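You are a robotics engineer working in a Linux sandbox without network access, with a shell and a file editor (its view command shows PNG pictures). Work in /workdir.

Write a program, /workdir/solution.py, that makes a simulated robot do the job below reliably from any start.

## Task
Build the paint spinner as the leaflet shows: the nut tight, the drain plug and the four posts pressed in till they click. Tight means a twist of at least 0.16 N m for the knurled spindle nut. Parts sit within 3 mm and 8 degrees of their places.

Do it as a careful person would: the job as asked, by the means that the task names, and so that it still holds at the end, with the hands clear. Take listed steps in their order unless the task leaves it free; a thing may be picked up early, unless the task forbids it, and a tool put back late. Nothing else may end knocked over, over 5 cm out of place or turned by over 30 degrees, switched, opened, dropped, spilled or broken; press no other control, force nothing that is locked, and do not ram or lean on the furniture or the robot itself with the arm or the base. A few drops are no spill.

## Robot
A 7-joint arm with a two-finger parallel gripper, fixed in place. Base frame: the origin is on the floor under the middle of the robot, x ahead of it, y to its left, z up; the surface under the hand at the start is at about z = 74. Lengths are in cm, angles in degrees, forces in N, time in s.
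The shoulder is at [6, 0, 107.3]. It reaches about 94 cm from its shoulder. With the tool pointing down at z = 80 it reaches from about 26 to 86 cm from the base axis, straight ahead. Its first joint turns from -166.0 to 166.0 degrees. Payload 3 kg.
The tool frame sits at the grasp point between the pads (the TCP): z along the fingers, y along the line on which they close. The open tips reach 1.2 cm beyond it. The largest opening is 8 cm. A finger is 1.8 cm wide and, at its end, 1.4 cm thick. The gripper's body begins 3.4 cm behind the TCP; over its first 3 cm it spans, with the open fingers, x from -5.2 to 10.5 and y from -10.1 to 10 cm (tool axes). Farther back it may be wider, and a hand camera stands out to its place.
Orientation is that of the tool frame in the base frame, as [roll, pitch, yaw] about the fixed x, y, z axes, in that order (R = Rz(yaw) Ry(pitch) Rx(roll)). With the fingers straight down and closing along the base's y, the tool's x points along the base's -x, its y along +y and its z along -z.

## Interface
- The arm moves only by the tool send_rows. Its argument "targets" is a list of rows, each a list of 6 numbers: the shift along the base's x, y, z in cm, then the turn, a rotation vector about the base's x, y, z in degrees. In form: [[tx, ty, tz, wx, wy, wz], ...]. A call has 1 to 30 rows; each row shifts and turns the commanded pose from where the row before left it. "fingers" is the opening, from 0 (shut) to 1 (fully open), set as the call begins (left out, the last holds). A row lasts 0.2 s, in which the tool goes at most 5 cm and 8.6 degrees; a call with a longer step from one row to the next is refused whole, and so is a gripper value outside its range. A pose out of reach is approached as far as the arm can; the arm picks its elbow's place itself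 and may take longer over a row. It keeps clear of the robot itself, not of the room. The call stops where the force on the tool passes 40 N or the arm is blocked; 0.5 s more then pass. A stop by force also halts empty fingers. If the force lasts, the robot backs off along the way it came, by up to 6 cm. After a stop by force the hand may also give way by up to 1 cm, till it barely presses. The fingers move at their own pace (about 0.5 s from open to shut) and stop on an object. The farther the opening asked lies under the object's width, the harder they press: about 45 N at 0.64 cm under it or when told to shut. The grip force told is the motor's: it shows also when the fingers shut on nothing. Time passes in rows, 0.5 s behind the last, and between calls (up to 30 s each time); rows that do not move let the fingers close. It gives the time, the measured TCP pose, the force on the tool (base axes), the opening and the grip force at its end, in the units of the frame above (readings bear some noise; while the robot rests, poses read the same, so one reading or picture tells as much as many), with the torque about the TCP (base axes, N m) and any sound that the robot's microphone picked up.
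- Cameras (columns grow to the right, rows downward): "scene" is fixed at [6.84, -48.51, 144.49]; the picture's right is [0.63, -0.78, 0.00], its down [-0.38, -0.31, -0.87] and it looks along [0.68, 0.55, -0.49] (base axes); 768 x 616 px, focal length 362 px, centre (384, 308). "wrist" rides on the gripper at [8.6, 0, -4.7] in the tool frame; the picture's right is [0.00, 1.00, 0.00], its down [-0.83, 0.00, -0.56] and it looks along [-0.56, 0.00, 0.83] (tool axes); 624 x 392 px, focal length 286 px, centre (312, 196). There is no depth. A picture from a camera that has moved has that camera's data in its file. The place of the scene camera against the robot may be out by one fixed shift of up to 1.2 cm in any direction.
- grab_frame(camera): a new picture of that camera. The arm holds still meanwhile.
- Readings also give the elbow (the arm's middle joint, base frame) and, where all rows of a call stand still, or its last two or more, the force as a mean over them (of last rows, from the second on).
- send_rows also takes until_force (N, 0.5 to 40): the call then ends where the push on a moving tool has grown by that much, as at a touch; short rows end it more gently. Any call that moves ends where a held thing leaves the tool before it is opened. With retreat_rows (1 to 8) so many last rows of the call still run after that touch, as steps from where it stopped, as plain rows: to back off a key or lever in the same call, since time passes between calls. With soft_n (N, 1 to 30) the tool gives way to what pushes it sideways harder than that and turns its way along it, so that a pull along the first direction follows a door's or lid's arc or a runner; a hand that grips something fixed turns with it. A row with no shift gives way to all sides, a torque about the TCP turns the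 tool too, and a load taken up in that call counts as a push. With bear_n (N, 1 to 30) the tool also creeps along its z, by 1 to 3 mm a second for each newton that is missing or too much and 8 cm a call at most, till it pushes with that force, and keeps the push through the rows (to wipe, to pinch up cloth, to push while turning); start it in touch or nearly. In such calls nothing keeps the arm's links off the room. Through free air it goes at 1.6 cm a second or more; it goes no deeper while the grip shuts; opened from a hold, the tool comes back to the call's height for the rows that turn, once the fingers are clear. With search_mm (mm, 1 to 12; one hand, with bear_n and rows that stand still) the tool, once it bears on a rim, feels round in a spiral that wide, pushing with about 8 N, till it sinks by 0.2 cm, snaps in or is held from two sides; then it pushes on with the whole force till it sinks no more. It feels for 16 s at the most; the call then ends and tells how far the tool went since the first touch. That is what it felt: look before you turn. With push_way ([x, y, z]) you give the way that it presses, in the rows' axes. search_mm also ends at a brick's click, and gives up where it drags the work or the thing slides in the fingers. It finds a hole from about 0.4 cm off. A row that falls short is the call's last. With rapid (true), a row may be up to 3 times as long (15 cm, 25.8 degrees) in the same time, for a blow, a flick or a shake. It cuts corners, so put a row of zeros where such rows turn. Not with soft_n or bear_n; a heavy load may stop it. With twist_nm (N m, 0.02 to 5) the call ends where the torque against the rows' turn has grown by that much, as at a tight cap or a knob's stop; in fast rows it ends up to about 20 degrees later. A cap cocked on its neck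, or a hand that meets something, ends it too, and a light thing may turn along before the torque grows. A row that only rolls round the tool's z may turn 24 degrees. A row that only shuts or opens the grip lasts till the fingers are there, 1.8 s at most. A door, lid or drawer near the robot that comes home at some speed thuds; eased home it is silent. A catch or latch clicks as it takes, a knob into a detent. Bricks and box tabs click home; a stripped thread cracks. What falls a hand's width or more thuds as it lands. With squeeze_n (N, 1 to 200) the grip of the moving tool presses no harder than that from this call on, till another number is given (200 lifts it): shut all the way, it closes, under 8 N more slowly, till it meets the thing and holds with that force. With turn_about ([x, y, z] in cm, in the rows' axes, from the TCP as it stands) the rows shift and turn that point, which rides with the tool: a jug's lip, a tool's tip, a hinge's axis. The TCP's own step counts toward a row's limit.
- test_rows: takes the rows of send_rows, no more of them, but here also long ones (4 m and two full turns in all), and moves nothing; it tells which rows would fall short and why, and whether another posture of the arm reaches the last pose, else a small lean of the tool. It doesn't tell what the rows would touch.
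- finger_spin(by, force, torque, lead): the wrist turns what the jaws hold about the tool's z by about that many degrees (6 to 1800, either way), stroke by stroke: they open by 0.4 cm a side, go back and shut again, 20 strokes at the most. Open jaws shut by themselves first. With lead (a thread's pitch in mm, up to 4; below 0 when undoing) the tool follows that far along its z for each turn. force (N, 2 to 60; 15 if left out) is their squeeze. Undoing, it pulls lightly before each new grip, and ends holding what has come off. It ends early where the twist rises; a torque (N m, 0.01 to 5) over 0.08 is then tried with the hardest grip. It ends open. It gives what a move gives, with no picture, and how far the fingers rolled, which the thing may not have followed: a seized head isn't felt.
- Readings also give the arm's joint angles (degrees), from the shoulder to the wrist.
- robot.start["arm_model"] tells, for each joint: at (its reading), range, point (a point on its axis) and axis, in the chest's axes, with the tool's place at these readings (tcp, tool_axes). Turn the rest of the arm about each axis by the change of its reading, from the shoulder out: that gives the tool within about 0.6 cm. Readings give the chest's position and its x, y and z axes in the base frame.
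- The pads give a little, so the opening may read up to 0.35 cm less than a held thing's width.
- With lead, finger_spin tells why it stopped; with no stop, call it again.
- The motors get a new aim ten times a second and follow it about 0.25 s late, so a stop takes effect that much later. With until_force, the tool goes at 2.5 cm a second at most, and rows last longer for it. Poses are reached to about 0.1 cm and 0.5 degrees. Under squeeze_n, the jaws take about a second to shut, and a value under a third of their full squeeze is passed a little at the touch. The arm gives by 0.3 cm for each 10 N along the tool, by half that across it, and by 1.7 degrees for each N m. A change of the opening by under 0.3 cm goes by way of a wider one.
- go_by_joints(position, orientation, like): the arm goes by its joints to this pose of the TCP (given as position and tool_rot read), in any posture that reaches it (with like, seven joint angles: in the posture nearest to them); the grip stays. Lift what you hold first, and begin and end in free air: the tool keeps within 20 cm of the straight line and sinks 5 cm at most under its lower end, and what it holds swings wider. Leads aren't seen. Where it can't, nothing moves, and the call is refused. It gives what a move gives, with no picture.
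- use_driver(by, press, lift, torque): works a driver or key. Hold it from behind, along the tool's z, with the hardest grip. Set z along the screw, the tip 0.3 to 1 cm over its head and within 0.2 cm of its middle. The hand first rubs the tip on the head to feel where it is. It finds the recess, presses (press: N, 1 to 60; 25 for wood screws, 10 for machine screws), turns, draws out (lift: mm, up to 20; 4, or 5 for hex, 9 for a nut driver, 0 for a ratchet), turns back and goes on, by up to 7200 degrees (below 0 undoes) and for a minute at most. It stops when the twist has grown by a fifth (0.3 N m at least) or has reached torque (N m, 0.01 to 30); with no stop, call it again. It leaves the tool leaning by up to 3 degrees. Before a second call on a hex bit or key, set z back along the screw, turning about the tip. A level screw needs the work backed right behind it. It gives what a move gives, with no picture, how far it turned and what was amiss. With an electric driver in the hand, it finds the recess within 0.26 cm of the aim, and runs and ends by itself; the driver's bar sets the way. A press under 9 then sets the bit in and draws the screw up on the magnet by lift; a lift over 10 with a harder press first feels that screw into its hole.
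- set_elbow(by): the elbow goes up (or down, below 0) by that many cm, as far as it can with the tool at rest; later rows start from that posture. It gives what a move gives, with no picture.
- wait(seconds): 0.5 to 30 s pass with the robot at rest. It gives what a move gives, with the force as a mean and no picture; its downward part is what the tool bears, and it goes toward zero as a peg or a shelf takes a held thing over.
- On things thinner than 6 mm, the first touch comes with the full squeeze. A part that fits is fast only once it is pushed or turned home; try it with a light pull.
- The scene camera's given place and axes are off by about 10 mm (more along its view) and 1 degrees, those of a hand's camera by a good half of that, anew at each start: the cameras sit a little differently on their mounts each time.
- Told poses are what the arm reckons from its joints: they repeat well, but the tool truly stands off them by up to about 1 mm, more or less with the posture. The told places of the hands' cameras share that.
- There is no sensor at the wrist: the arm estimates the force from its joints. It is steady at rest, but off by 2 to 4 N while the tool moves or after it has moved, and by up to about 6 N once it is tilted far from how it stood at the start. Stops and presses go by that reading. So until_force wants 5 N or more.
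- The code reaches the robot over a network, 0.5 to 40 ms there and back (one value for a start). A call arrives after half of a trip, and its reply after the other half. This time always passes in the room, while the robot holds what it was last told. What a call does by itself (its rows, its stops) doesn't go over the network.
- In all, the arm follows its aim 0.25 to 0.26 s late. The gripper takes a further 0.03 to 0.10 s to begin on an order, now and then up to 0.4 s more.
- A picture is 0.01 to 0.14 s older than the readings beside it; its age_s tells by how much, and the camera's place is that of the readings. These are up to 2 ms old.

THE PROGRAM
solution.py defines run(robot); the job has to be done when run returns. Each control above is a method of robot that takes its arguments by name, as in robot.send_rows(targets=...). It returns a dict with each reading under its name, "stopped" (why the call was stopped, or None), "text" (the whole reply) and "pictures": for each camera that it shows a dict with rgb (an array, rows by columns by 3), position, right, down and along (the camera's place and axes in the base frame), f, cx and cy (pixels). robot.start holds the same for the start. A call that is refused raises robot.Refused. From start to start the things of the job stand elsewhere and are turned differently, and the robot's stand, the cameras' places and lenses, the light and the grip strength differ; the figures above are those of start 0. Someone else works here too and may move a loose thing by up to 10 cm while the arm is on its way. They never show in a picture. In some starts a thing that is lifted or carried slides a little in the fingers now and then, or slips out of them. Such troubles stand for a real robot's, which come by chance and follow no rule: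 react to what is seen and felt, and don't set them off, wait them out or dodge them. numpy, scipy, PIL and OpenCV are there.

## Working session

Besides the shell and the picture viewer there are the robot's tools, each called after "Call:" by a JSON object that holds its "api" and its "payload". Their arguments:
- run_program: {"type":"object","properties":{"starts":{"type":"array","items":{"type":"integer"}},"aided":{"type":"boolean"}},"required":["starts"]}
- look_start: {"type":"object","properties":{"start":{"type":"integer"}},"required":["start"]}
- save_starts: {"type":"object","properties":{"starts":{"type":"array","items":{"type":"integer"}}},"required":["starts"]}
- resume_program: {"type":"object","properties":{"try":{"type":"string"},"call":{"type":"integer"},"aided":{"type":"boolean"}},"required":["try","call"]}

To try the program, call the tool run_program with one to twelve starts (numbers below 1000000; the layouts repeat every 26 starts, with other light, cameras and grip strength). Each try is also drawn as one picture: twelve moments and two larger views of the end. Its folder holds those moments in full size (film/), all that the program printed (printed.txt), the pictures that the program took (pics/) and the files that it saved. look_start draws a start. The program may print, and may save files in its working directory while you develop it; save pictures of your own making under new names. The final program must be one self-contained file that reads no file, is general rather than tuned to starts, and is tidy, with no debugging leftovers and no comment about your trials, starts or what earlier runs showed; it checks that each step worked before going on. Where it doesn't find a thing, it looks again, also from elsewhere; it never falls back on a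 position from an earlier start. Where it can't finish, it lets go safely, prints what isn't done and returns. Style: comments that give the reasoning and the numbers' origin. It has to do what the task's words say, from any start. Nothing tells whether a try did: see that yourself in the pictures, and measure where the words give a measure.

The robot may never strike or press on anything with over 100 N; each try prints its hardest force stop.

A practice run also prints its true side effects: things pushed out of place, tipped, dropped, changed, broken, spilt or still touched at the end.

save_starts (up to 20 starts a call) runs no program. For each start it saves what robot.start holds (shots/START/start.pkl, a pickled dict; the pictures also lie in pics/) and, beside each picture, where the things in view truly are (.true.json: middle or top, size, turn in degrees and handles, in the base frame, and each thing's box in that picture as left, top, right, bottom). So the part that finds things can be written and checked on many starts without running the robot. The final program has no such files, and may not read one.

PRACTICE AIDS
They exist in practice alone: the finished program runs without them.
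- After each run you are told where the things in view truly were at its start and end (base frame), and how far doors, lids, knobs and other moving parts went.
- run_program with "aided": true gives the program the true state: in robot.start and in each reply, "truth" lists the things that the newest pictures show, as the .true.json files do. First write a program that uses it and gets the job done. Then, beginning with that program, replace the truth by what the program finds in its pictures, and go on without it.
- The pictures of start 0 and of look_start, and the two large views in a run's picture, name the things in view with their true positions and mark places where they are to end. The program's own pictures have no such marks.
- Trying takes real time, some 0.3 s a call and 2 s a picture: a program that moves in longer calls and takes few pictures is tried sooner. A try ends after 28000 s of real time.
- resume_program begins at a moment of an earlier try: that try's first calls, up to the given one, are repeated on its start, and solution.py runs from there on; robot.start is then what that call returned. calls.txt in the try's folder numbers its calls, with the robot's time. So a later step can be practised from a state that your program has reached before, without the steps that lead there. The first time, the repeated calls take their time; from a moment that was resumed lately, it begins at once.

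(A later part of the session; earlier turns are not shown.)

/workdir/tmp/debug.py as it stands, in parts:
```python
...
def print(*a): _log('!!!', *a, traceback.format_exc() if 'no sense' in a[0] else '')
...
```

Call:
{"api": "run_program", "payload": {"starts": [512,513,514,515,516,517,518,519,520,521,522,523]}}

```text
start 512: the program ran to its end; ended at 1204 s after 618 calls; force stops 0; side effects: none; picture: runs/085_start512/film.png
truly, at the start (base frame, cm): splash bowl middle [62.7, 45.8, 76.5], turned 147.0 degrees; spacer sleeve middle [81.7, -3.2, 74.7], turned -138.0 degrees; ball bearing middle [72.1, -38.7, 74.5], turned -151.0 degrees; paint shield middle [55.1, -10.9, 74.6], turned 168.0 degrees; spinner hub middle [49.0, 17.4, 75.6], turned 28.0 degrees; wide washer middle [78.7, -24.8, 74.1], turned -110.0 degrees; red spinner arm middle [67.0, -4.1, 75.8], turned 3.0 degrees; yellow spinner arm middle [71.0, -11.4, 75.8], turned 4.0 degrees; drain plug middle [55.3, 21.8, 75.3], turned -132.0 degrees; red canvas post middle [80.6, -17.8, 76.0], turned 152.0 degrees; red canvas post middle [75.6, 5.0, 74.7], turned -179.0 degrees; yellow canvas post middle [55.9, 4.9, 75.6], turned 148.0 degrees; yellow canvas post middle [86.6, 7.9, 75.6], turned 80.0 degrees; knurled spindle nut middle [61.9, 4.3, 74.7], turned -42.0 degrees
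truly, at the end (base frame, cm): splash bowl middle [68.9, 17.9, 78.5], turned -87.0 degrees; spacer sleeve middle [69.0, 18.0, 80.9], turned 176.0 degrees; paint shield middle [69.0, 18.0, 83.3], turned -172.0 degrees; spinner hub middle [69.0, 18.0, 85.6], turned 2.0 degrees; wide washer middle [69.0, 18.0, 87.3], turned -115.0 degrees; red spinner arm middle [69.0, 18.0, 86.0], turned 92.0 degrees; yellow spinner arm middle [69.0, 18.0, 86.8], turned 2.0 degrees; drain plug middle [59.5, 17.5, 77.3], turned 67.0 degrees; red canvas post middle [68.8, 26.0, 87.7], turned 173.0 degrees; red canvas post middle [69.3, 10.0, 87.7], turned 120.0 degrees; yellow canvas post middle [77.0, 18.3, 88.1], turned 78.0 degrees; yellow canvas post middle [61.1, 17.8, 88.1], turned 139.0 degrees; knurled spindle nut middle [69.0, 18.0, 88.2], turned 67.0 degrees; cast spinner foot middle [69.0, 18.0, 81.4], turned -90.0 degrees
The paint spinner is built.

start 513: the program ran to its end; ended at 1122 s after 593 calls; force stops 0; side effects: none; picture: runs/085_start513/film.png
truly, at the start (base frame, cm): splash bowl middle [87.4, 5.5, 76.5], turned 88.0 degrees; spacer sleeve middle [79.3, -41.1, 74.7], turned -109.0 degrees; ball bearing middle [39.9, -33.4, 74.5], turned 44.0 degrees; paint shield middle [23.9, -48.7, 74.6], turned 105.0 degrees; spinner hub middle [49.1, -64.8, 75.6], turned -159.0 degrees; wide washer middle [48.0, -52.5, 74.1], turned -128.0 degrees; red spinner arm middle [49.9, -34.5, 75.4], turned -49.0 degrees; yellow spinner arm middle [58.6, -53.1, 75.4], turned -33.0 degrees; drain plug middle [55.9, -27.3, 75.3], turned 73.0 degrees; red canvas post middle [47.6, -21.4, 76.0], turned -78.0 degrees; red canvas post middle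 [35.0, -58.2, 76.0], turned -44.0 degrees; yellow canvas post middle [40.0, -46.3, 75.6], turned 9.0 degrees; yellow canvas post middle [45.2, -48.5, 75.6], turned -93.0 degrees; knurled spindle nut middle [46.9, -58.6, 74.7], turned -119.0 degrees
truly, at the end (base frame, cm): splash bowl middle [72.2, -25.5, 78.5], turned -136.0 degrees; spacer sleeve middle [72.1, -25.5, 80.9], turned 133.0 degrees; paint shield middle [72.1, -25.4, 83.3], turned 85.0 degrees; spinner hub middle [72.1, -25.4, 85.6], turned 136.0 degrees; wide washer middle [72.1, -25.5, 87.3], turned -177.0 degrees; red spinner arm middle [72.1, -25.4, 86.0], turned 46.0 degrees; yellow spinner arm middle [72.2, -25.4, 86.8], turned -44.0 degrees; drain plug middle [65.7, -18.8, 77.3], turned -177.0 degrees; red canvas post middle [77.7, -19.7, 87.7], turned -97.0 degrees; red canvas post middle [66.6, -31.1, 87.7], turned -74.0 degrees; yellow canvas post middle [66.4, -19.9, 88.1], turned -11.0 degrees; yellow canvas post middle [78.0, -31.0, 88.1], turned -113.0 degrees; knurled spindle nut middle [72.1, -25.5, 88.2], turned -139.0 degrees; cast spinner foot middle [72.1, -25.5, 81.4], turned -135.0 degrees
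The paint spinner is built.

start 514: the program ran to its end; ended at 1065 s after 546 calls; force stops 0; side effects: none; picture: runs/085_start514/film.png
truly, at the start (base frame, cm): splash bowl middle [62.1, 50.7, 76.5], turned 62.0 degrees; spacer sleeve middle [91.6, -3.1, 74.7], turned -143.0 degrees; ball bearing middle [49.3, 7.4, 74.5], turned 124.0 degrees; paint shield middle [84.6, -15.0, 74.6], turned 29.0 degrees; spinner hub middle [70.7, -11.9, 75.6], turned -134.0 degrees; wide washer middle [77.2, -15.0, 74.1], turned -95.0 degrees; red spinner arm middle [76.0, 1.0, 75.8], turned -4.0 degrees; yellow spinner arm middle [76.7, -4.7, 75.8], turned 5.0 degrees; drain plug middle [83.5, -27.6, 75.3], turned -141.0 degrees; red canvas post middle [55.1, 2.4, 76.0], turned 168.0 degrees; red canvas post middle [94.5, 1.9, 76.0], turned 98.0 degrees; yellow canvas post middle [54.5, -12.7, 75.6], turned 138.0 degrees; yellow canvas post middle [55.8, -23.5, 75.6], turned 90.0 degrees; knurled spindle nut middle [69.8, -27.1, 74.7], turned 134.0 degrees
truly, at the end (base frame, cm): splash bowl middle [74.1, 22.9, 78.5], turned -91.0 degrees; spacer sleeve middle [74.0, 23.0, 80.9], turned 7.0 degrees; paint shield middle [74.0, 23.0, 83.3], turned 47.0 degrees; spinner hub middle [74.0, 23.0, 85.6], turned 180.0 degrees; wide washer middle [74.0, 23.0, 87.3], turned -75.0 degrees; red spinner arm middle [74.1, 23.0, 86.0], turned 90.0 degrees; yellow spinner arm middle [74.1, 23.0, 86.8], turned 0.0 degrees; drain plug middle [64.7, 23.1, 77.3], turned 68.0 degrees; red canvas post middle [74.1, 31.0, 87.7], turned -171.0 degrees; red canvas post middle [74.0, 15.0, 87.7], turned -172.0 degrees; yellow canvas post middle [82.1,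 23.1, 88.1], turned 158.0 degrees; yellow canvas post middle [66.1, 23.0, 88.1], turned 111.0 degrees; knurled spindle nut middle [74.0, 23.0, 88.2], turned 154.0 degrees; cast spinner foot middle [74.0, 23.0, 81.4], turned -90.0 degrees
The paint spinner is built.

start 515: the program ran to its end; ended at 1092 s after 591 calls; force stops 0; side effects: none; picture: runs/085_start515/film.png
truly, at the start (base frame, cm): splash bowl middle [52.0, 47.9, 76.5], turned -97.0 degrees; spacer sleeve middle [55.0, -26.3, 74.7], turned -174.0 degrees; ball bearing middle [49.2, -18.9, 74.5], turned -138.0 degrees; paint shield middle [76.0, -15.8, 74.6], turned -118.0 degrees; spinner hub middle [84.4, -10.8, 75.6], turned 29.0 degrees; wide washer middle [61.1, -14.4, 74.1], turned -91.0 degrees; red spinner arm middle [72.1, 1.6, 75.8], turned 2.0 degrees; yellow spinner arm middle [70.5, -5.5, 75.8], turned -1.0 degrees; drain plug middle [59.2, 2.0, 75.3], turned 110.0 degrees; red canvas post middle [51.4, 27.4, 76.0], turned -24.0 degrees; red canvas post middle [54.2, -5.4, 76.0], turned -76.0 degrees; yellow canvas post middle [55.8, 20.6, 75.6], turned 177.0 degrees; yellow canvas post middle [50.7, 8.0, 75.6], turned 14.0 degrees; knurled spindle nut middle [60.5, -19.5, 74.7], turned -128.0 degrees; cast spinner foot middle [69.0, 23.0, 81.4], turned -90.0 degrees
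truly, at the end (base frame, cm): splash bowl middle [69.0, 23.0, 78.5], turned -89.0 degrees; spacer sleeve middle [69.0, 23.0, 80.9], turned -153.0 degrees; paint shield middle [69.0, 23.0, 83.3], turned -100.0 degrees; spinner hub middle [69.0, 23.0, 85.6], turned -88.0 degrees; wide washer middle [69.0, 23.0, 87.3], turned -116.0 degrees; red spinner arm middle [69.0, 23.0, 86.0], turned 93.0 degrees; yellow spinner arm middle [69.0, 23.0, 86.8], turned 2.0 degrees; drain plug middle [59.6, 22.8, 77.3], turned 60.0 degrees; red canvas post middle [68.7, 31.0, 87.7], turned 5.0 degrees; red canvas post middle [69.4, 15.0, 87.7], turned -67.0 degrees; yellow canvas post middle [77.0, 23.3, 88.1], turned 148.0 degrees; yellow canvas post middle [61.0, 22.7, 88.1], turned 33.0 degrees; knurled spindle nut middle [69.0, 23.0, 88.2], turned -117.0 degrees; cast spinner foot middle [69.0, 23.0, 81.4], turned -90.0 degrees
Setback: the washer slipped out of the fingers.
The paint spinner is built.

start 516: the program ran to its end; ended at 1101 s after 583 calls; force stops 0; side effects: none; picture: runs/085_start516/film.png
truly, at the start (base frame, cm): splash bowl middle [73.0, 48.4, 76.5], turned 110.0 degrees; spacer sleeve middle [83.6, -8.5, 74.7], turned 147.0 degrees; ball bearing middle [53.5, -30.7, 74.5], turned -34.0 degrees; paint shield middle [86.5, -32.9, 74.6], turned -176.0 degrees; spinner hub middle [56.0, -1.1, 75.6], turned 136.0 degrees; wide washer middle [78.6, -31.3, 74.1], turned -58.0 degrees; red spinner arm middle [58.4, -14.0, 75.3], turned -4.0 degrees; yellow spinner arm middle [64.8, -22.6, 75.7], turned -6.0 degrees; drain plug middle [72.4, -41.0, 75.3], turned -151.0 degrees; red canvas post middle [49.6, 2.4, 76.0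], turned -22.0 degrees; red canvas post middle [75.9, -6.2, 76.0], turned -75.0 degrees; yellow canvas post middle [81.2, -14.1, 75.6], turned -153.0 degrees; yellow canvas post middle [78.8, -26.9, 75.6], turned 116.0 degrees; knurled spindle nut middle [66.1, -42.9, 74.7], turned 173.0 degrees; cast spinner foot middle [69.0, 8.0, 81.4], turned -90.0 degrees
truly, at the end (base frame, cm): splash bowl middle [68.9, 7.9, 78.5], turned -89.0 degrees; spacer sleeve middle [69.0, 8.0, 80.9], turned 161.0 degrees; paint shield middle [69.0, 7.9, 83.3], turned 44.0 degrees; spinner hub middle [69.0, 8.0, 85.6], turned -92.0 degrees; wide washer middle [69.0, 8.0, 87.3], turned -155.0 degrees; red spinner arm middle [69.0, 8.0, 86.0], turned 89.0 degrees; yellow spinner arm middle [69.1, 8.0, 86.8], turned -3.0 degrees; drain plug middle [59.5, 7.8, 77.3], turned 149.0 degrees; red canvas post middle [68.8, 0.0, 87.7], turned -23.0 degrees; red canvas post middle [69.2, 16.0, 87.7], turned -163.0 degrees; yellow canvas post middle [77.0, 7.6, 88.1], turned -145.0 degrees; yellow canvas post middle [61.1, 8.4, 88.1], turned 126.0 degrees; knurled spindle nut middle [69.0, 8.0, 88.2], turned -177.0 degrees; cast spinner foot middle [69.0, 8.0, 81.4], turned -90.0 degrees
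The paint spinner is built.

start 517: the program ran to its end; ended at 1559 s after 826 calls; force stops 0; side effects: none; picture: runs/085_start517/film.png
truly, at the start (base frame, cm): splash bowl middle [69.2, 47.4, 76.5], turned 27.0 degrees; spacer sleeve middle [57.5, -12.5, 74.7], turned 13.0 degrees; ball bearing middle [59.6, -18.0, 74.5], turned -47.0 degrees; paint shield middle [40.6, -25.5, 74.6], turned 120.0 degrees; spinner hub middle [85.7, -34.6, 75.6], turned 170.0 degrees; wide washer middle [61.9, -26.0, 74.1], turned -57.0 degrees; red spinner arm middle [66.7, -3.9, 75.8], turned 2.0 degrees; yellow spinner arm middle [72.9, -12.2, 75.6], turned 16.0 degrees; drain plug middle [60.6, 5.0, 75.3], turned 61.0 degrees; red canvas post middle [53.8, -2.2, 76.0], turned -54.0 degrees; red canvas post middle [41.4, 3.9, 76.0], turned 42.0 degrees; yellow canvas post middle [87.7, -7.8, 75.6], turned -131.0 degrees; yellow canvas post middle [81.3, 14.3, 75.6], turned 84.0 degrees; knurled spindle nut middle [90.4, -2.7, 74.7], turned -71.0 degrees
truly, at the end (base frame, cm): splash bowl middle [69.0, 17.9, 78.5], turned -95.0 degrees; spacer sleeve middle [68.9, 17.9, 80.9], turned 30.0 degrees; paint shield middle [68.9, 17.9, 83.3], turned -170.0 degrees; spinner hub middle [69.0, 17.9, 85.6], turned 92.0 degrees; wide washer middle [68.9, 18.0, 87.3], turned 171.0 degrees; red spinner arm middle [69.0, 18.0, 86.0], turned -178.0 degrees; yellow spinner arm middle [69.0, 18.0, 86.8], turned 92.0 degrees; drain plug middle [59.6, 18.8, 77.3], turned 156.0 degrees; red canvas post middle [61.0, 17.7, 87.7], turned -54.0 degrees; red canvas post middle [77.0, 18.3, 87.7], turned -96.0 degrees; yellow canvas post middle [69.3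, 10.0, 88.1], turned -123.0 degrees; yellow canvas post middle [68.7, 26.0, 88.1], turned 146.0 degrees; knurled spindle nut middle [68.9, 17.9, 88.2], turned -57.0 degrees; cast spinner foot middle [68.9, 17.9, 81.4], turned -96.0 degrees
Setback: the yellow post slipped out of the fingers.
Setback: the red arm slipped out of the fingers.
The paint spinner is built.

start 518: the program ran to its end; ended at 1032 s after 556 calls; force stops 0; side effects: none; picture: runs/085_start518/film.png
truly, at the start (base frame, cm): splash bowl middle [56.4, 59.6, 76.5], turned 120.0 degrees; spacer sleeve middle [82.2, -10.3, 74.7], turned 91.0 degrees; ball bearing middle [44.8, 0.2, 74.5], turned -149.0 degrees; paint shield middle [53.8, -10.8, 74.6], turned 157.0 degrees; spinner hub middle [71.9, -3.2, 75.6], turned -103.0 degrees; wide washer middle [74.4, -12.2, 74.1], turned -109.0 degrees; red spinner arm middle [69.2, 10.1, 75.8], turned 3.0 degrees; yellow spinner arm middle [69.5, 4.0, 75.8], turned -8.0 degrees; drain plug middle [53.4, 10.6, 75.3], turned -143.0 degrees; red canvas post middle [46.8, 27.0, 76.0], turned 128.0 degrees; red canvas post middle [52.4, 26.9, 76.0], turned -16.0 degrees; yellow canvas post middle [43.1, 27.3, 75.6], turned -83.0 degrees; yellow canvas post middle [81.3, 11.8, 75.6], turned 67.0 degrees; knurled spindle nut middle [82.7, -2.2, 74.7], turned -53.0 degrees
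truly, at the end (base frame, cm): splash bowl middle [69.0, 33.0, 78.5], turned -91.0 degrees; spacer sleeve middle [69.0, 33.0, 80.9], turned 122.0 degrees; paint shield middle [69.0, 33.0, 83.3], turned -173.0 degrees; spinner hub middle [68.9, 33.0, 85.6], turned -179.0 degrees; wide washer middle [69.0, 33.0, 87.3], turned -75.0 degrees; red spinner arm middle [68.9, 33.0, 86.0], turned 91.0 degrees; yellow spinner arm middle [69.0, 33.0, 86.8], turned -180.0 degrees; drain plug middle [59.6, 33.2, 77.3], turned -144.0 degrees; red canvas post middle [69.1, 25.0, 87.7], turned 148.0 degrees; red canvas post middle [68.8, 41.0, 87.7], turned 15.0 degrees; yellow canvas post middle [61.0, 32.9, 88.1], turned -52.0 degrees; yellow canvas post middle [77.0, 33.0, 88.1], turned 37.0 degrees; knurled spindle nut middle [69.0, 33.0, 88.2], turned -22.0 degrees; cast spinner foot middle [69.0, 33.0, 81.4], turned -90.0 degrees
The paint spinner is built.

start 519: the program ran to its end; ended at 1267 s after 680 calls; force stops 0; side effects: none; picture: runs/085_start519/film.png
truly, at the start (base frame, cm): splash bowl middle [13.7, 79.4, 76.5], turned 17.0 degrees; spacer sleeve middle [52.8, 11.4, 74.7], turned -135.0 degrees; ball bearing middle [41.9, 45.4, 74.5], turned -111.0 degrees; paint shield middle [78.5, 18.3, 74.6], turned -91.0 degrees; spinner hub middle [42.6, 28.7, 75.6], turned 62.0 degrees; wide washer middle [54.7, 31.1, 74.1], turned -22.0 degrees; red spinner arm middle [65.8, 51.0, 75.5], turned 41.0 degrees; yellow spinner arm middle [67.1, 39.3, 74.4], turned 44.0 degrees; drain plug middle [29.1, 50.6, 75.3], turned -142.0 degrees; red canvas post middle [52.8, 67.7, 76.0], turned 71.0 degrees; red canvas post middle [33.8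, 71.9, 76.0], turned 93.0 degrees; yellow canvas post middle [56.7, 60.2, 75.6], turned -21.0 degrees; yellow canvas post middle [78.7, 32.0, 75.6], turned 53.0 degrees; knurled spindle nut middle [59.2, 27.1, 74.7], turned 80.0 degrees; cast spinner foot middle [43.1, 61.5, 81.4], turned -45.0 degrees
truly, at the end (base frame, cm): splash bowl middle [43.2, 61.5, 78.5], turned -47.0 degrees; spacer sleeve middle [43.2, 61.5, 80.9], turned -37.0 degrees; paint shield middle [43.1, 61.5, 83.3], turned -38.0 degrees; spinner hub middle [43.2, 61.5, 85.6], turned 44.0 degrees; wide washer middle [43.2, 61.6, 87.3], turned 45.0 degrees; red spinner arm middle [43.2, 61.6, 86.0], turned 134.0 degrees; yellow spinner arm middle [43.2, 61.6, 86.8], turned 44.0 degrees; drain plug middle [36.4, 55.1, 77.3], turned 78.0 degrees; red canvas post middle [48.7, 55.9, 87.7], turned 121.0 degrees; red canvas post middle [37.6, 67.3, 87.7], turned -127.0 degrees; yellow canvas post middle [48.9, 67.1, 88.1], turned 18.0 degrees; yellow canvas post middle [37.4, 56.0, 88.1], turned 112.0 degrees; knurled spindle nut middle [43.2, 61.5, 88.2], turned 139.0 degrees; cast spinner foot middle [43.2, 61.5, 81.4], turned -45.0 degrees
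Setback: the sleeve slipped out of the fingers.
The paint spinner is built.

start 520: the program ran to its end; ended at 1215 s after 643 calls; force stops 0; side effects: none; picture: runs/085_start520/film.png
truly, at the start (base frame, cm): splash bowl middle [69.7, 63.0, 76.5], turned -144.0 degrees; spacer sleeve middle [58.0, 23.5, 74.7], turned 122.0 degrees; ball bearing middle [55.4, 18.6, 74.5], turned 81.0 degrees; paint shield middle [73.5, -22.7, 74.6], turned -83.0 degrees; spinner hub middle [49.0, 9.8, 75.6], turned -113.0 degrees; wide washer middle [83.7, -2.5, 74.1], turned -55.0 degrees; red spinner arm middle [77.0, 9.7, 75.8], turned 1.0 degrees; yellow spinner arm middle [76.5, 4.6, 75.8], turned -2.0 degrees; drain plug middle [83.7, -9.0, 75.3], turned -135.0 degrees; red canvas post middle [65.0, -11.1, 76.0], turned -34.0 degrees; red canvas post middle [87.6, 33.9, 76.0], turned 36.0 degrees; yellow canvas post middle [88.5, 15.4, 75.6], turned 41.0 degrees; yellow canvas post middle [82.4, 14.0, 75.6], turned 72.0 degrees; knurled spindle nut middle [65.5, -1.2, 74.7], turned -122.0 degrees; cast spinner foot middle [74.0, 33.0, 81.4], turned -90.0 degrees
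truly, at the end (base frame, cm): splash bowl middle [74.0, 33.1, 78.5], turned -90.0 degrees; spacer sleeve middle [74.1, 33.1, 80.9], turned 152.0 degrees; paint shield middle [74.1, 33.1, 83.3], turned -53.0 degrees; spinner hub middle [74.1, 33.1, 85.6], turned -179.0 degrees; wide washer middle [74.1, 33.1, 87.3], turned -14.0 degrees; red spinner arm middle [74.1, 33.1, 86.0], turned -89.0 degrees; yellow spinner arm middle [74.1, 33.1, 86.8], turned 1.0 degrees; red canvas post middle [74.3, 25.1, 87.7], turned -14.0 degrees; red canvas post middle [73.9, 41.1, 87.7], turned -122.0 degrees; yellow canvas post middle [66.1, 32.9, 88.1], turned -147.0 degrees; yellow canvas post middle [82.1, 33.2, 88.1], turned 12.0 degrees; knurled spindle nut middle [74.1, 33.1, 88.2], turned -112.0 degrees; cast spinner foot middle [74.1, 33.1, 81.4], turned -90.0 degrees
The paint spinner is built.

start 521: the program ran to its end; ended at 1139 s after 612 calls; force stops 0; side effects: none; picture: runs/085_start521/film.png
truly, at the start (base frame, cm): splash bowl middle [11.8, 80.3, 76.5], turned -48.0 degrees; spacer sleeve middle [70.0, 36.5, 74.7], turned 96.0 degrees; ball bearing middle [51.8, 51.0, 74.5], turned -146.0 degrees; paint shield middle [66.0, 15.2, 74.6], turned -123.0 degrees; spinner hub middle [47.8, 29.3, 75.6], turned 146.0 degrees; wide washer middle [66.3, 25.9, 74.1], turned -49.0 degrees; red spinner arm middle [58.4, 43.2, 75.8], turned 46.0 degrees; yellow spinner arm middle [65.6, 43.0, 75.8], turned 44.0 degrees; drain plug middle [35.7, 34.2, 75.3], turned 90.0 degrees; red canvas post middle [23.2, 65.7, 76.0], turned -134.0 degrees; red canvas post middle [57.1, 47.3, 74.7], turned -123.0 degrees; yellow canvas post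 middle [29.9, 63.9, 75.6], turned -99.0 degrees; yellow canvas post middle [85.6, 34.4, 75.6], turned 23.0 degrees; knurled spindle nut middle [56.0, 14.6, 74.7], turned 121.0 degrees; cast spinner foot middle [43.1, 61.5, 81.4], turned -45.0 degrees
truly, at the end (base frame, cm): splash bowl middle [43.1, 61.4, 78.5], turned -45.0 degrees; spacer sleeve middle [43.1, 61.5, 80.9], turned 156.0 degrees; paint shield middle [43.1, 61.5, 83.3], turned -67.0 degrees; spinner hub middle [43.1, 61.5, 85.6], turned 134.0 degrees; wide washer middle [43.1, 61.5, 87.3], turned 16.0 degrees; red spinner arm middle [43.1, 61.5, 86.0], turned 134.0 degrees; yellow spinner arm middle [43.1, 61.5, 86.8], turned 43.0 degrees; drain plug middle [36.4, 54.8, 77.3], turned 140.0 degrees; red canvas post middle [48.7, 55.7, 87.7], turned -84.0 degrees; red canvas post middle [37.5, 67.3, 87.7], turned -93.0 degrees; yellow canvas post middle [48.9, 67.0, 88.1], turned -28.0 degrees; yellow canvas post middle [37.3, 56.0, 88.1], turned -117.0 degrees; knurled spindle nut middle [43.1, 61.5, 88.2], turned -179.0 degrees; cast spinner foot middle [43.1, 61.5, 81.4], turned -45.0 degrees
Setback: the fingers missed the bowl.
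The paint spinner is built.

start 522: the program ran to its end; ended at 1134 s after 594 calls; force stops 0; side effects: none; picture: runs/085_start522/film.png
truly, at the start (base frame, cm): splash bowl middle [70.4, 52.8, 76.5], turned 58.0 degrees; spacer sleeve middle [39.2, -5.4, 74.7], turned 20.0 degrees; ball bearing middle [52.1, -28.8, 74.5], turned 89.0 degrees; paint shield middle [85.4, -20.0, 74.6], turned 43.0 degrees; spinner hub middle [70.5, -38.8, 75.6], turned -89.0 degrees; wide washer middle [76.4, -22.3, 74.1], turned -98.0 degrees; red spinner arm middle [71.3, -6.0, 75.8], turned -3.0 degrees; yellow spinner arm middle [68.6, -13.4, 75.5], turned 6.0 degrees; drain plug middle [59.7, -1.0, 75.3], turned -28.0 degrees; red canvas post middle [54.9, 15.0, 76.0], turned 138.0 degrees; red canvas post middle [43.0, 0.1, 76.0], turned 61.0 degrees; yellow canvas post middle [41.5, 9.0, 75.6], turned -77.0 degrees; yellow canvas post middle [54.8, 1.6, 74.7], turned -86.0 degrees; knurled spindle nut middle [62.4, -22.4, 74.7], turned -84.0 degrees; cast spinner foot middle [69.0, 18.0, 81.4], turned -90.0 degrees
truly, at the end (base frame, cm): splash bowl middle [68.9, 18.0, 78.5], turned -91.0 degrees; spacer sleeve middle [69.0, 18.0, 80.9], turned -70.0 degrees; paint shield middle [69.0, 18.1, 83.3], turned 73.0 degrees; spinner hub middle [68.9, 18.1, 85.6], turned -177.0 degrees; wide washer middle [69.0, 18.0, 87.3], turned -89.0 degrees; red spinner arm middle [68.9, 18.1, 86.0], turned 93.0 degrees; yellow spinner arm middle [69.0, 18.1, 86.8], turned 3.0 degrees; drain plug middle [59.5, 18.1, 77.3], turned 61.0 degrees; red canvas post middle [68.5, 26.1, 87.7], turned 148.0 degrees; red canvas post middle [69.3, 10.1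, 87.7], turned -69.0 degrees; yellow canvas post middle [61.0, 17.7, 88.1], turned -97.0 degrees; yellow canvas post middle [77.0, 18.5, 88.1], turned 82.0 degrees; knurled spindle nut middle [69.0, 18.0, 88.2], turned -62.0 degrees; cast spinner foot middle [69.0, 18.0, 81.4], turned -90.0 degrees
The paint spinner is built.

start 523: the program ran to its end; ended at 1084 s after 564 calls; force stops 0; side effects: none; picture: runs/085_start523/film.png
truly, at the start (base frame, cm): splash bowl middle [61.9, 51.6, 76.5], turned -82.0 degrees; spacer sleeve middle [39.0, -4.5, 74.7], turned 175.0 degrees; ball bearing middle [44.3, -20.6, 74.5], turned -81.0 degrees; paint shield middle [76.9, -31.5, 74.6], turned 166.0 degrees; spinner hub middle [44.8, -1.8, 75.6], turned 96.0 degrees; wide washer middle [79.3, -23.3, 74.1], turned -107.0 degrees; red spinner arm middle [71.2, -4.5, 75.8], turned 9.0 degrees; yellow spinner arm middle [74.1, -11.7, 75.8], turned 5.0 degrees; drain plug middle [85.8, -0.7, 75.3], turned -111.0 degrees; red canvas post middle [73.4, -22.2, 76.0], turned 102.0 degrees; red canvas post middle [82.3, 9.4, 76.0], turned 6.0 degrees; yellow canvas post middle [53.3, 30.1, 75.6], turned -81.0 degrees; yellow canvas post middle [93.3, -15.0, 75.6], turned -96.0 degrees; knurled spindle nut middle [63.4, -17.7, 74.7], turned -9.0 degrees
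truly, at the end (base frame, cm): splash bowl middle [69.1, 18.0, 78.5], turned -92.0 degrees; spacer sleeve middle [69.0, 18.0, 80.9], turned 48.0 degrees; paint shield middle [69.0, 17.9, 83.3], turned -176.0 degrees; spinner hub middle [69.0, 18.0, 85.6], turned 91.0 degrees; wide washer middle [69.1, 18.0, 87.3], turned -83.0 degrees; red spinner arm middle [69.0, 18.0, 86.0], turned 90.0 degrees; yellow spinner arm middle [69.0, 18.0, 86.8], turned 1.0 degrees; drain plug middle [59.7, 18.4, 77.3], turned 78.0 degrees; red canvas post middle [69.1, 10.0, 87.7], turned 114.0 degrees; red canvas post middle [69.0, 26.0, 87.7], turned -112.0 degrees; yellow canvas post middle [77.0, 18.1, 88.1], turned -69.0 degrees; yellow canvas post middle [61.0, 17.9, 88.1], turned 102.0 degrees; knurled spindle nut middle [69.0, 18.0, 88.2], turned 10.0 degrees; cast spinner foot middle [69.0, 18.0, 81.4], turned -90.0 degrees
Setback: the fingers missed the sleeve.
The paint spinner is built.
```

View /workdir/runs/085_start517/film.png

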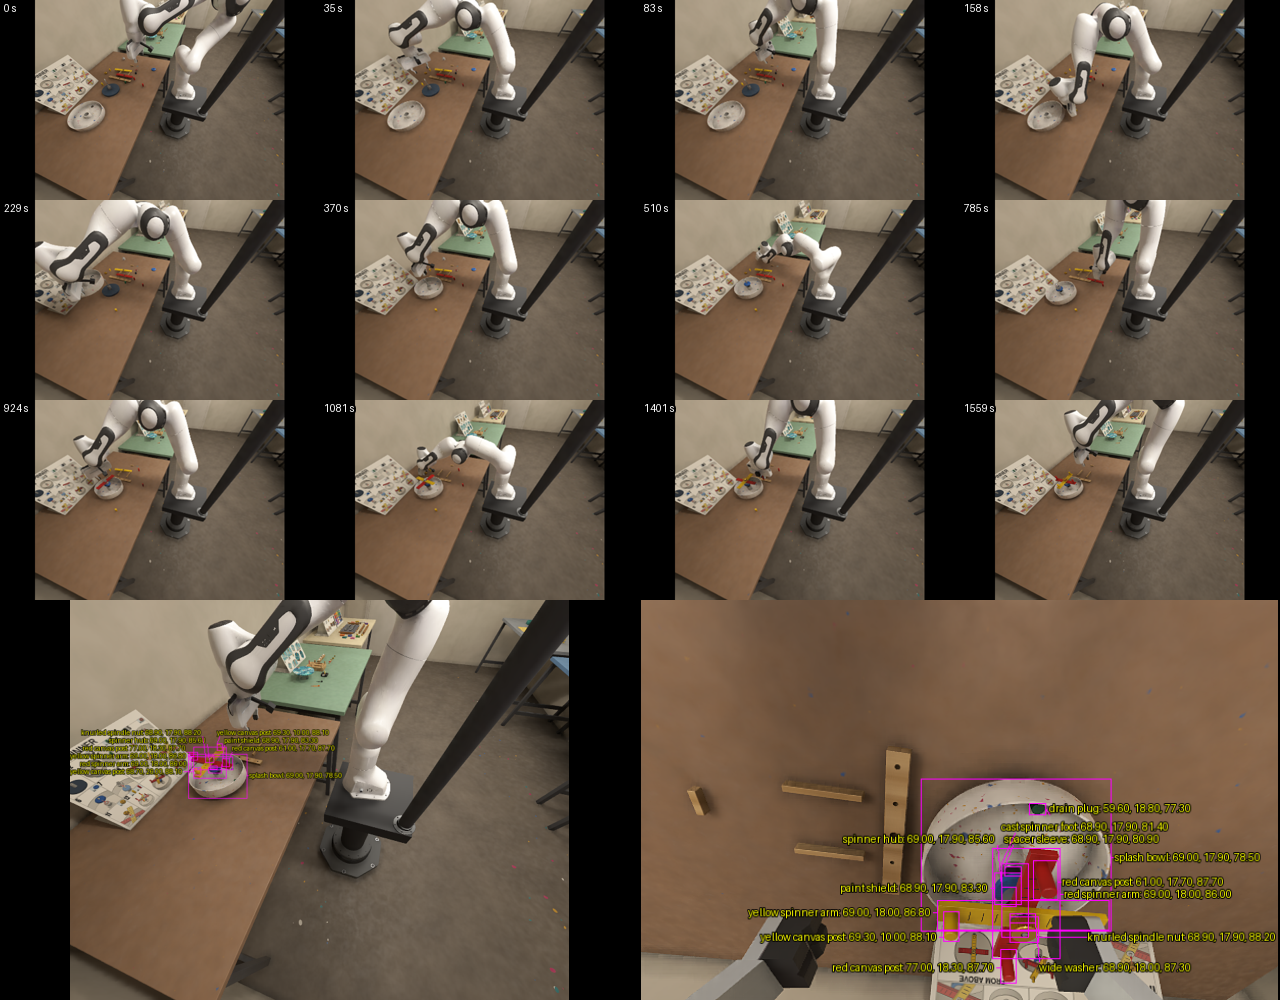

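```bash
cd /workdir; python - <<'E'
import cv2,glob,os,numpy as np
def pics(d): return sorted(glob.glob(f'runs/{d}/pics/*_wrist.png'),key=lambda f:int(os.path.basename(f).split('_')[0]))
def sheet(fs,out,cols=6,w=312):
    ims=[]
    for f in fs:
        im=cv2.resize(cv2.imread(f)[::-1,::-1],(w,w*392//624),interpolation=cv2.INTER_AREA); cv2.putText(im,os.path.basename(f).split('_')[0],(4,16),0,.6,(255,255,255),2); ims.append(im)
    while len(ims)%cols: ims.append(ims[0]*0)
    cv2.imwrite(out,np.vstack([np.hstack(ims[k:k+cols]) for k in range(0,len(ims),cols)]))
a=pics('085_start520'); sheet(a[-14::2][:6],'tmp/v96.png',3,500)
b=pics('085_start517'); print(len(b)); sheet(b[-66:-12],'tmp/v97.png',9,208)
E
```

```text
143
```

View /workdir/tmp/v96.png

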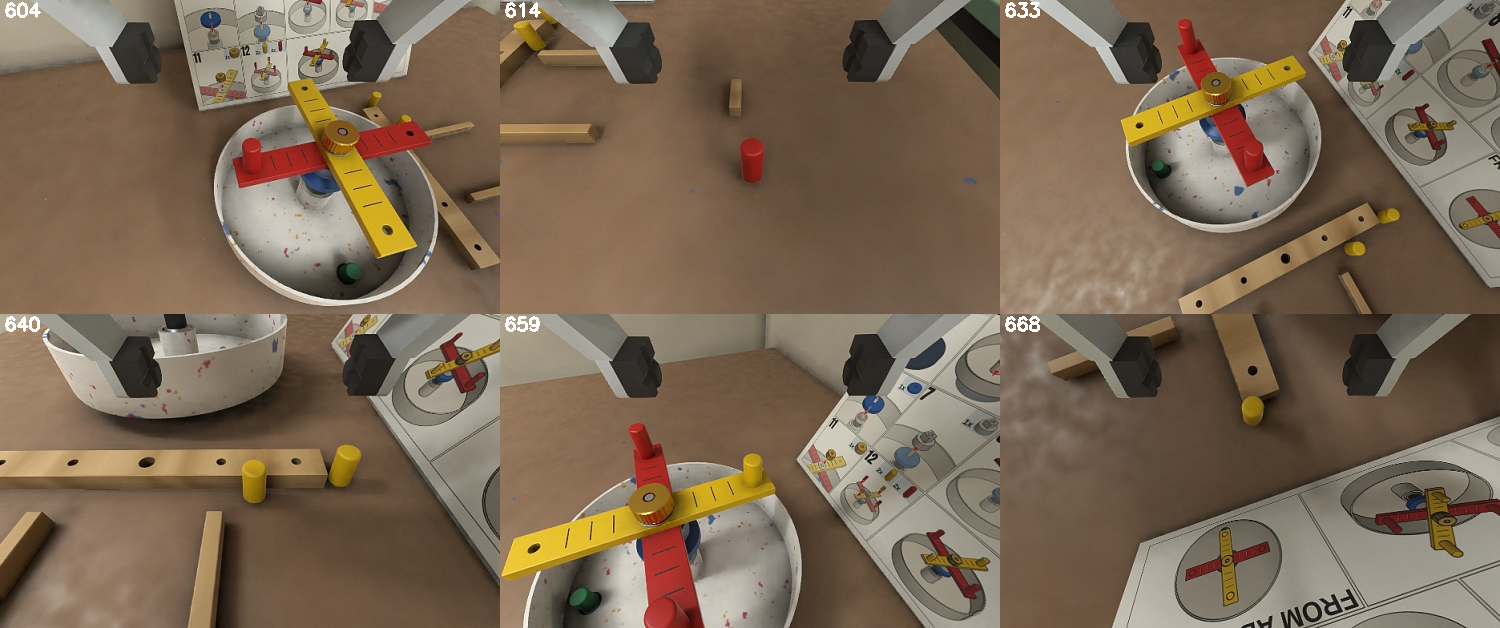

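View /workdir/tmp/v97.png

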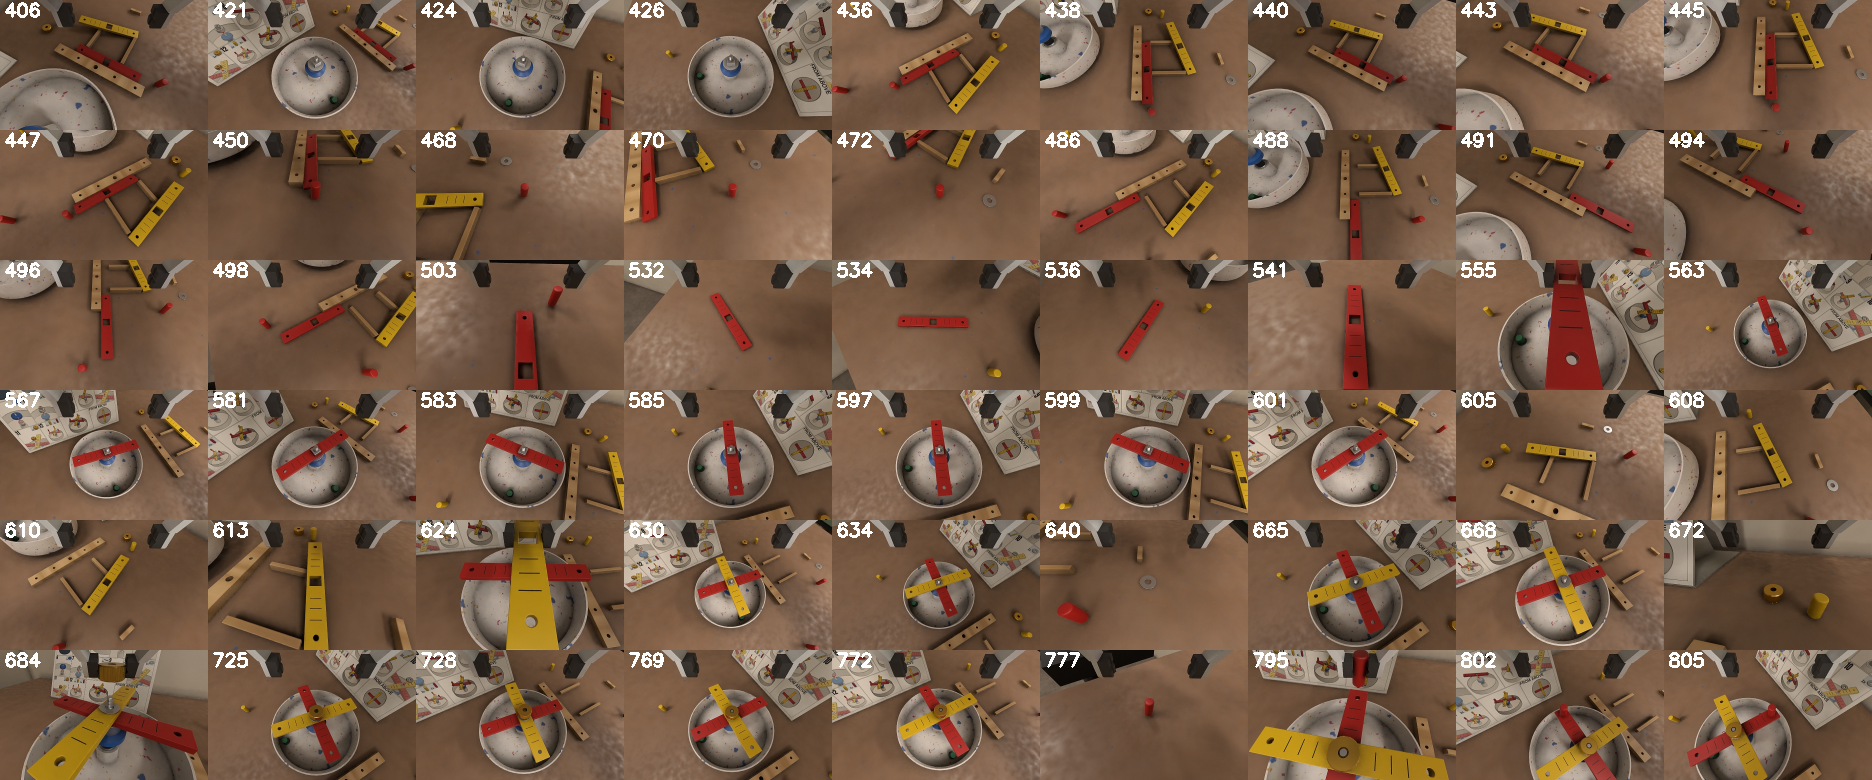

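Call:
{"api": "run_program", "payload": {"starts": [524,525]}}

```text
start 524: the program ran to its end; ended at 1440 s after 741 calls; force stops 0; side effects: none; picture: runs/086_start524/film.png
truly, at the start (base frame, cm): splash bowl middle [69.2, 46.0, 76.5], turned -10.0 degrees; spacer sleeve middle [49.0, 13.2, 74.7], turned -162.0 degrees; ball bearing middle [78.2, -25.7, 74.5], turned -106.0 degrees; paint shield middle [91.7, -12.5, 74.6], turned -85.0 degrees; spinner hub middle [52.4, -6.5, 75.6], turned 40.0 degrees; wide washer middle [60.7, -28.4, 74.1], turned -119.0 degrees; red spinner arm middle [70.5, -4.5, 75.8], turned 6.0 degrees; yellow spinner arm middle [71.0, -13.8, 75.2], turned 0.0 degrees; drain plug middle [80.1, -20.8, 75.3], turned -67.0 degrees; red canvas post middle [42.3, -12.2, 76.0], turned 173.0 degrees; red canvas post middle [82.5, 20.2, 76.0], turned -73.0 degrees; yellow canvas post middle [65.7, 5.0, 75.6], turned -6.0 degrees; yellow canvas post middle [85.4, 7.8, 75.6], turned -177.0 degrees; knurled spindle nut middle [60.4, 4.4, 74.7], turned -99.0 degrees
truly, at the end (base frame, cm): splash bowl middle [69.0, 18.0, 78.5], turned -90.0 degrees; spacer sleeve middle [69.0, 18.0, 80.9], turned -148.0 degrees; paint shield middle [69.0, 18.0, 83.3], turned 126.0 degrees; spinner hub middle [69.0, 18.0, 85.6], turned 2.0 degrees; wide washer middle [69.0, 18.0, 87.3], turned -84.0 degrees; red spinner arm middle [69.0, 18.1, 86.0], turned 92.0 degrees; yellow spinner arm middle [69.0, 18.1, 86.8], turned 2.0 degrees; drain plug middle [59.6, 18.0, 77.3], turned -66.0 degrees; red canvas post middle [69.3, 10.1, 87.7], turned -157.0 degrees; red canvas post middle [68.8, 26.1, 87.7], turned -22.0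 degrees; yellow canvas post middle [77.0, 18.4, 88.1], turned 133.0 degrees; yellow canvas post middle [61.1, 17.8, 88.1], turned 23.0 degrees; knurled spindle nut middle [69.0, 18.0, 88.2], turned 6.0 degrees; cast spinner foot middle [69.0, 18.0, 81.4], turned -90.0 degrees
Setback: the yellow arm has moved.
Setback: the yellow arm slipped out of the fingers.
Setback: the hand did not get through (stopped in row 3: the force on the tool changed by as much as was asked; the commanded pose now lies on the row's line, as far along as the tool got).
The paint spinner is built.

start 525: the program ran to its end; ended at 1288 s after 674 calls; force stops 0; side effects: none; picture: runs/086_start525/film.png
truly, at the start (base frame, cm): splash bowl middle [73.8, -0.6, 76.5], turned 130.0 degrees; spacer sleeve middle [31.3, -60.0, 74.7], turned 42.0 degrees; ball bearing middle [33.6, -47.5, 74.5], turned -47.0 degrees; paint shield middle [32.8, -78.1, 74.6], turned 26.0 degrees; spinner hub middle [53.2, -19.4, 75.6], turned 105.0 degrees; wide washer middle [28.6, -64.0, 74.7], turned -128.0 degrees; red spinner arm middle [45.5, -51.0, 75.8], turned -46.0 degrees; yellow spinner arm middle [39.8, -59.4, 75.1], turned -45.0 degrees; drain plug middle [69.3, -48.4, 75.3], turned -123.0 degrees; red canvas post middle [41.7, -28.6, 76.0], turned 107.0 degrees; red canvas post middle [76.4, -38.0, 76.0], turned -69.0 degrees; yellow canvas post middle [51.9, -63.3, 75.6], turned 79.0 degrees; yellow canvas post middle [47.7, -72.0, 75.6], turned -4.0 degrees; knurled spindle nut middle [64.4, -51.6, 74.7], turned 6.0 degrees
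truly, at the end (base frame, cm): splash bowl middle [61.4, -35.9, 78.5], turned -134.0 degrees; spacer sleeve middle [61.5, -36.0, 80.9], turned 1.0 degrees; paint shield middle [61.5, -36.0, 83.3], turned 67.0 degrees; spinner hub middle [61.5, -36.0, 85.6], turned 135.0 degrees; wide washer middle [61.5, -36.0, 87.3], turned 76.0 degrees; red spinner arm middle [61.5, -36.0, 86.0], turned 46.0 degrees; yellow spinner arm middle [61.6, -36.0, 86.8], turned 136.0 degrees; drain plug middle [54.6, -29.4, 77.3], turned -113.0 degrees; red canvas post middle [55.9, -41.7, 87.7], turned 67.0 degrees; red canvas post middle [67.1, -30.3, 87.7], turned 103.0 degrees; yellow canvas post middle [67.3, -41.6, 88.1], turned 49.0 degrees; yellow canvas post middle [55.9, -30.4, 88.1], turned 37.0 degrees; knurled spindle nut middle [61.5, -36.0, 88.2], turned 46.0 degrees; cast spinner foot middle [61.5, -36.0, 81.4], turned -135.0 degrees
Setback: the shield slipped out of the fingers.
The paint spinner is built.
```

```bash
cd /workdir; cmp solution.py tmp/final_084.py && echo same; sed -n 1,40p solution.py; grep -n "print(" solution.py; cat runs/08[456]_start5*/printed.txt | sed 's/the [a-z ]* slipped/X slipped/' | sort | uniq -c; grep -l slipped runs/08[456]_start5*/printed.txt | wc -l
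```

```text
same
"""Builds the paint spinner of the leaflet with a 7-joint arm and its hand camera.

Order (the leaflet's): bowl, drain plug, sleeve, bearing, shield, hub, red arm, yellow arm
across it, washer, nut, and each post into the arm of its own colour.

Things are found by colour, then measured by laying the edges of their known shapes on the
edges in the pictures. The same fit tells how a part sits in the fingers and whether it has
come to sit at its place. Grips are chosen by trying a model of the hand among the things found.

From the bottom up: Shape and Thing describe the parts; View, fit and Scan read the pictures; Arm
and plan move the hand; Bench knows the table, Hands handles parts, and Builder takes the steps.

Lengths are in cm, angles in degrees, forces in N.
"""
import collections
import contextlib
import copy
import functools
import itertools
import operator

import cv2
import numpy as np
from scipy import ndimage
from scipy.spatial import cKDTree
from scipy.spatial.transform import Rotation
from scipy.stats import qmc

X, Y, Z = np.eye(3)
LEVEL = X + Y  # as a factor, it takes the height out of a vector
first = operator.itemgetter(0)


# ---------------------------------------------------------------- geometry

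def turn(vector):
    """The matrix of a rotation vector."""
    return cv2.Rodrigues(np.radians(np.asarray(vector, float)))[0]


2257:                print(f"Setback: {setback}.")
2259:                print(f"Setback: the pictures make no sense ({error}).")
2315:    print(f"Not done: {', '.join(undone)}." if undone else "The paint spinner is built.")
     15 Setback: X slipped out of the fingers.
      1 Setback: the fingers missed the bowl.
      1 Setback: the fingers missed the hub.
      1 Setback: the fingers missed the sleeve.
      1 Setback: the hand did not get through (stopped in row 3: the force on the tool changed by as much as was asked; the commanded pose now lies on the row's line, as far along as the tool got).
      2 Setback: the plug does not click.
      1 Setback: the washer has moved.
      1 Setback: the yellow arm has moved.
     26 The paint spinner is built.
11
```

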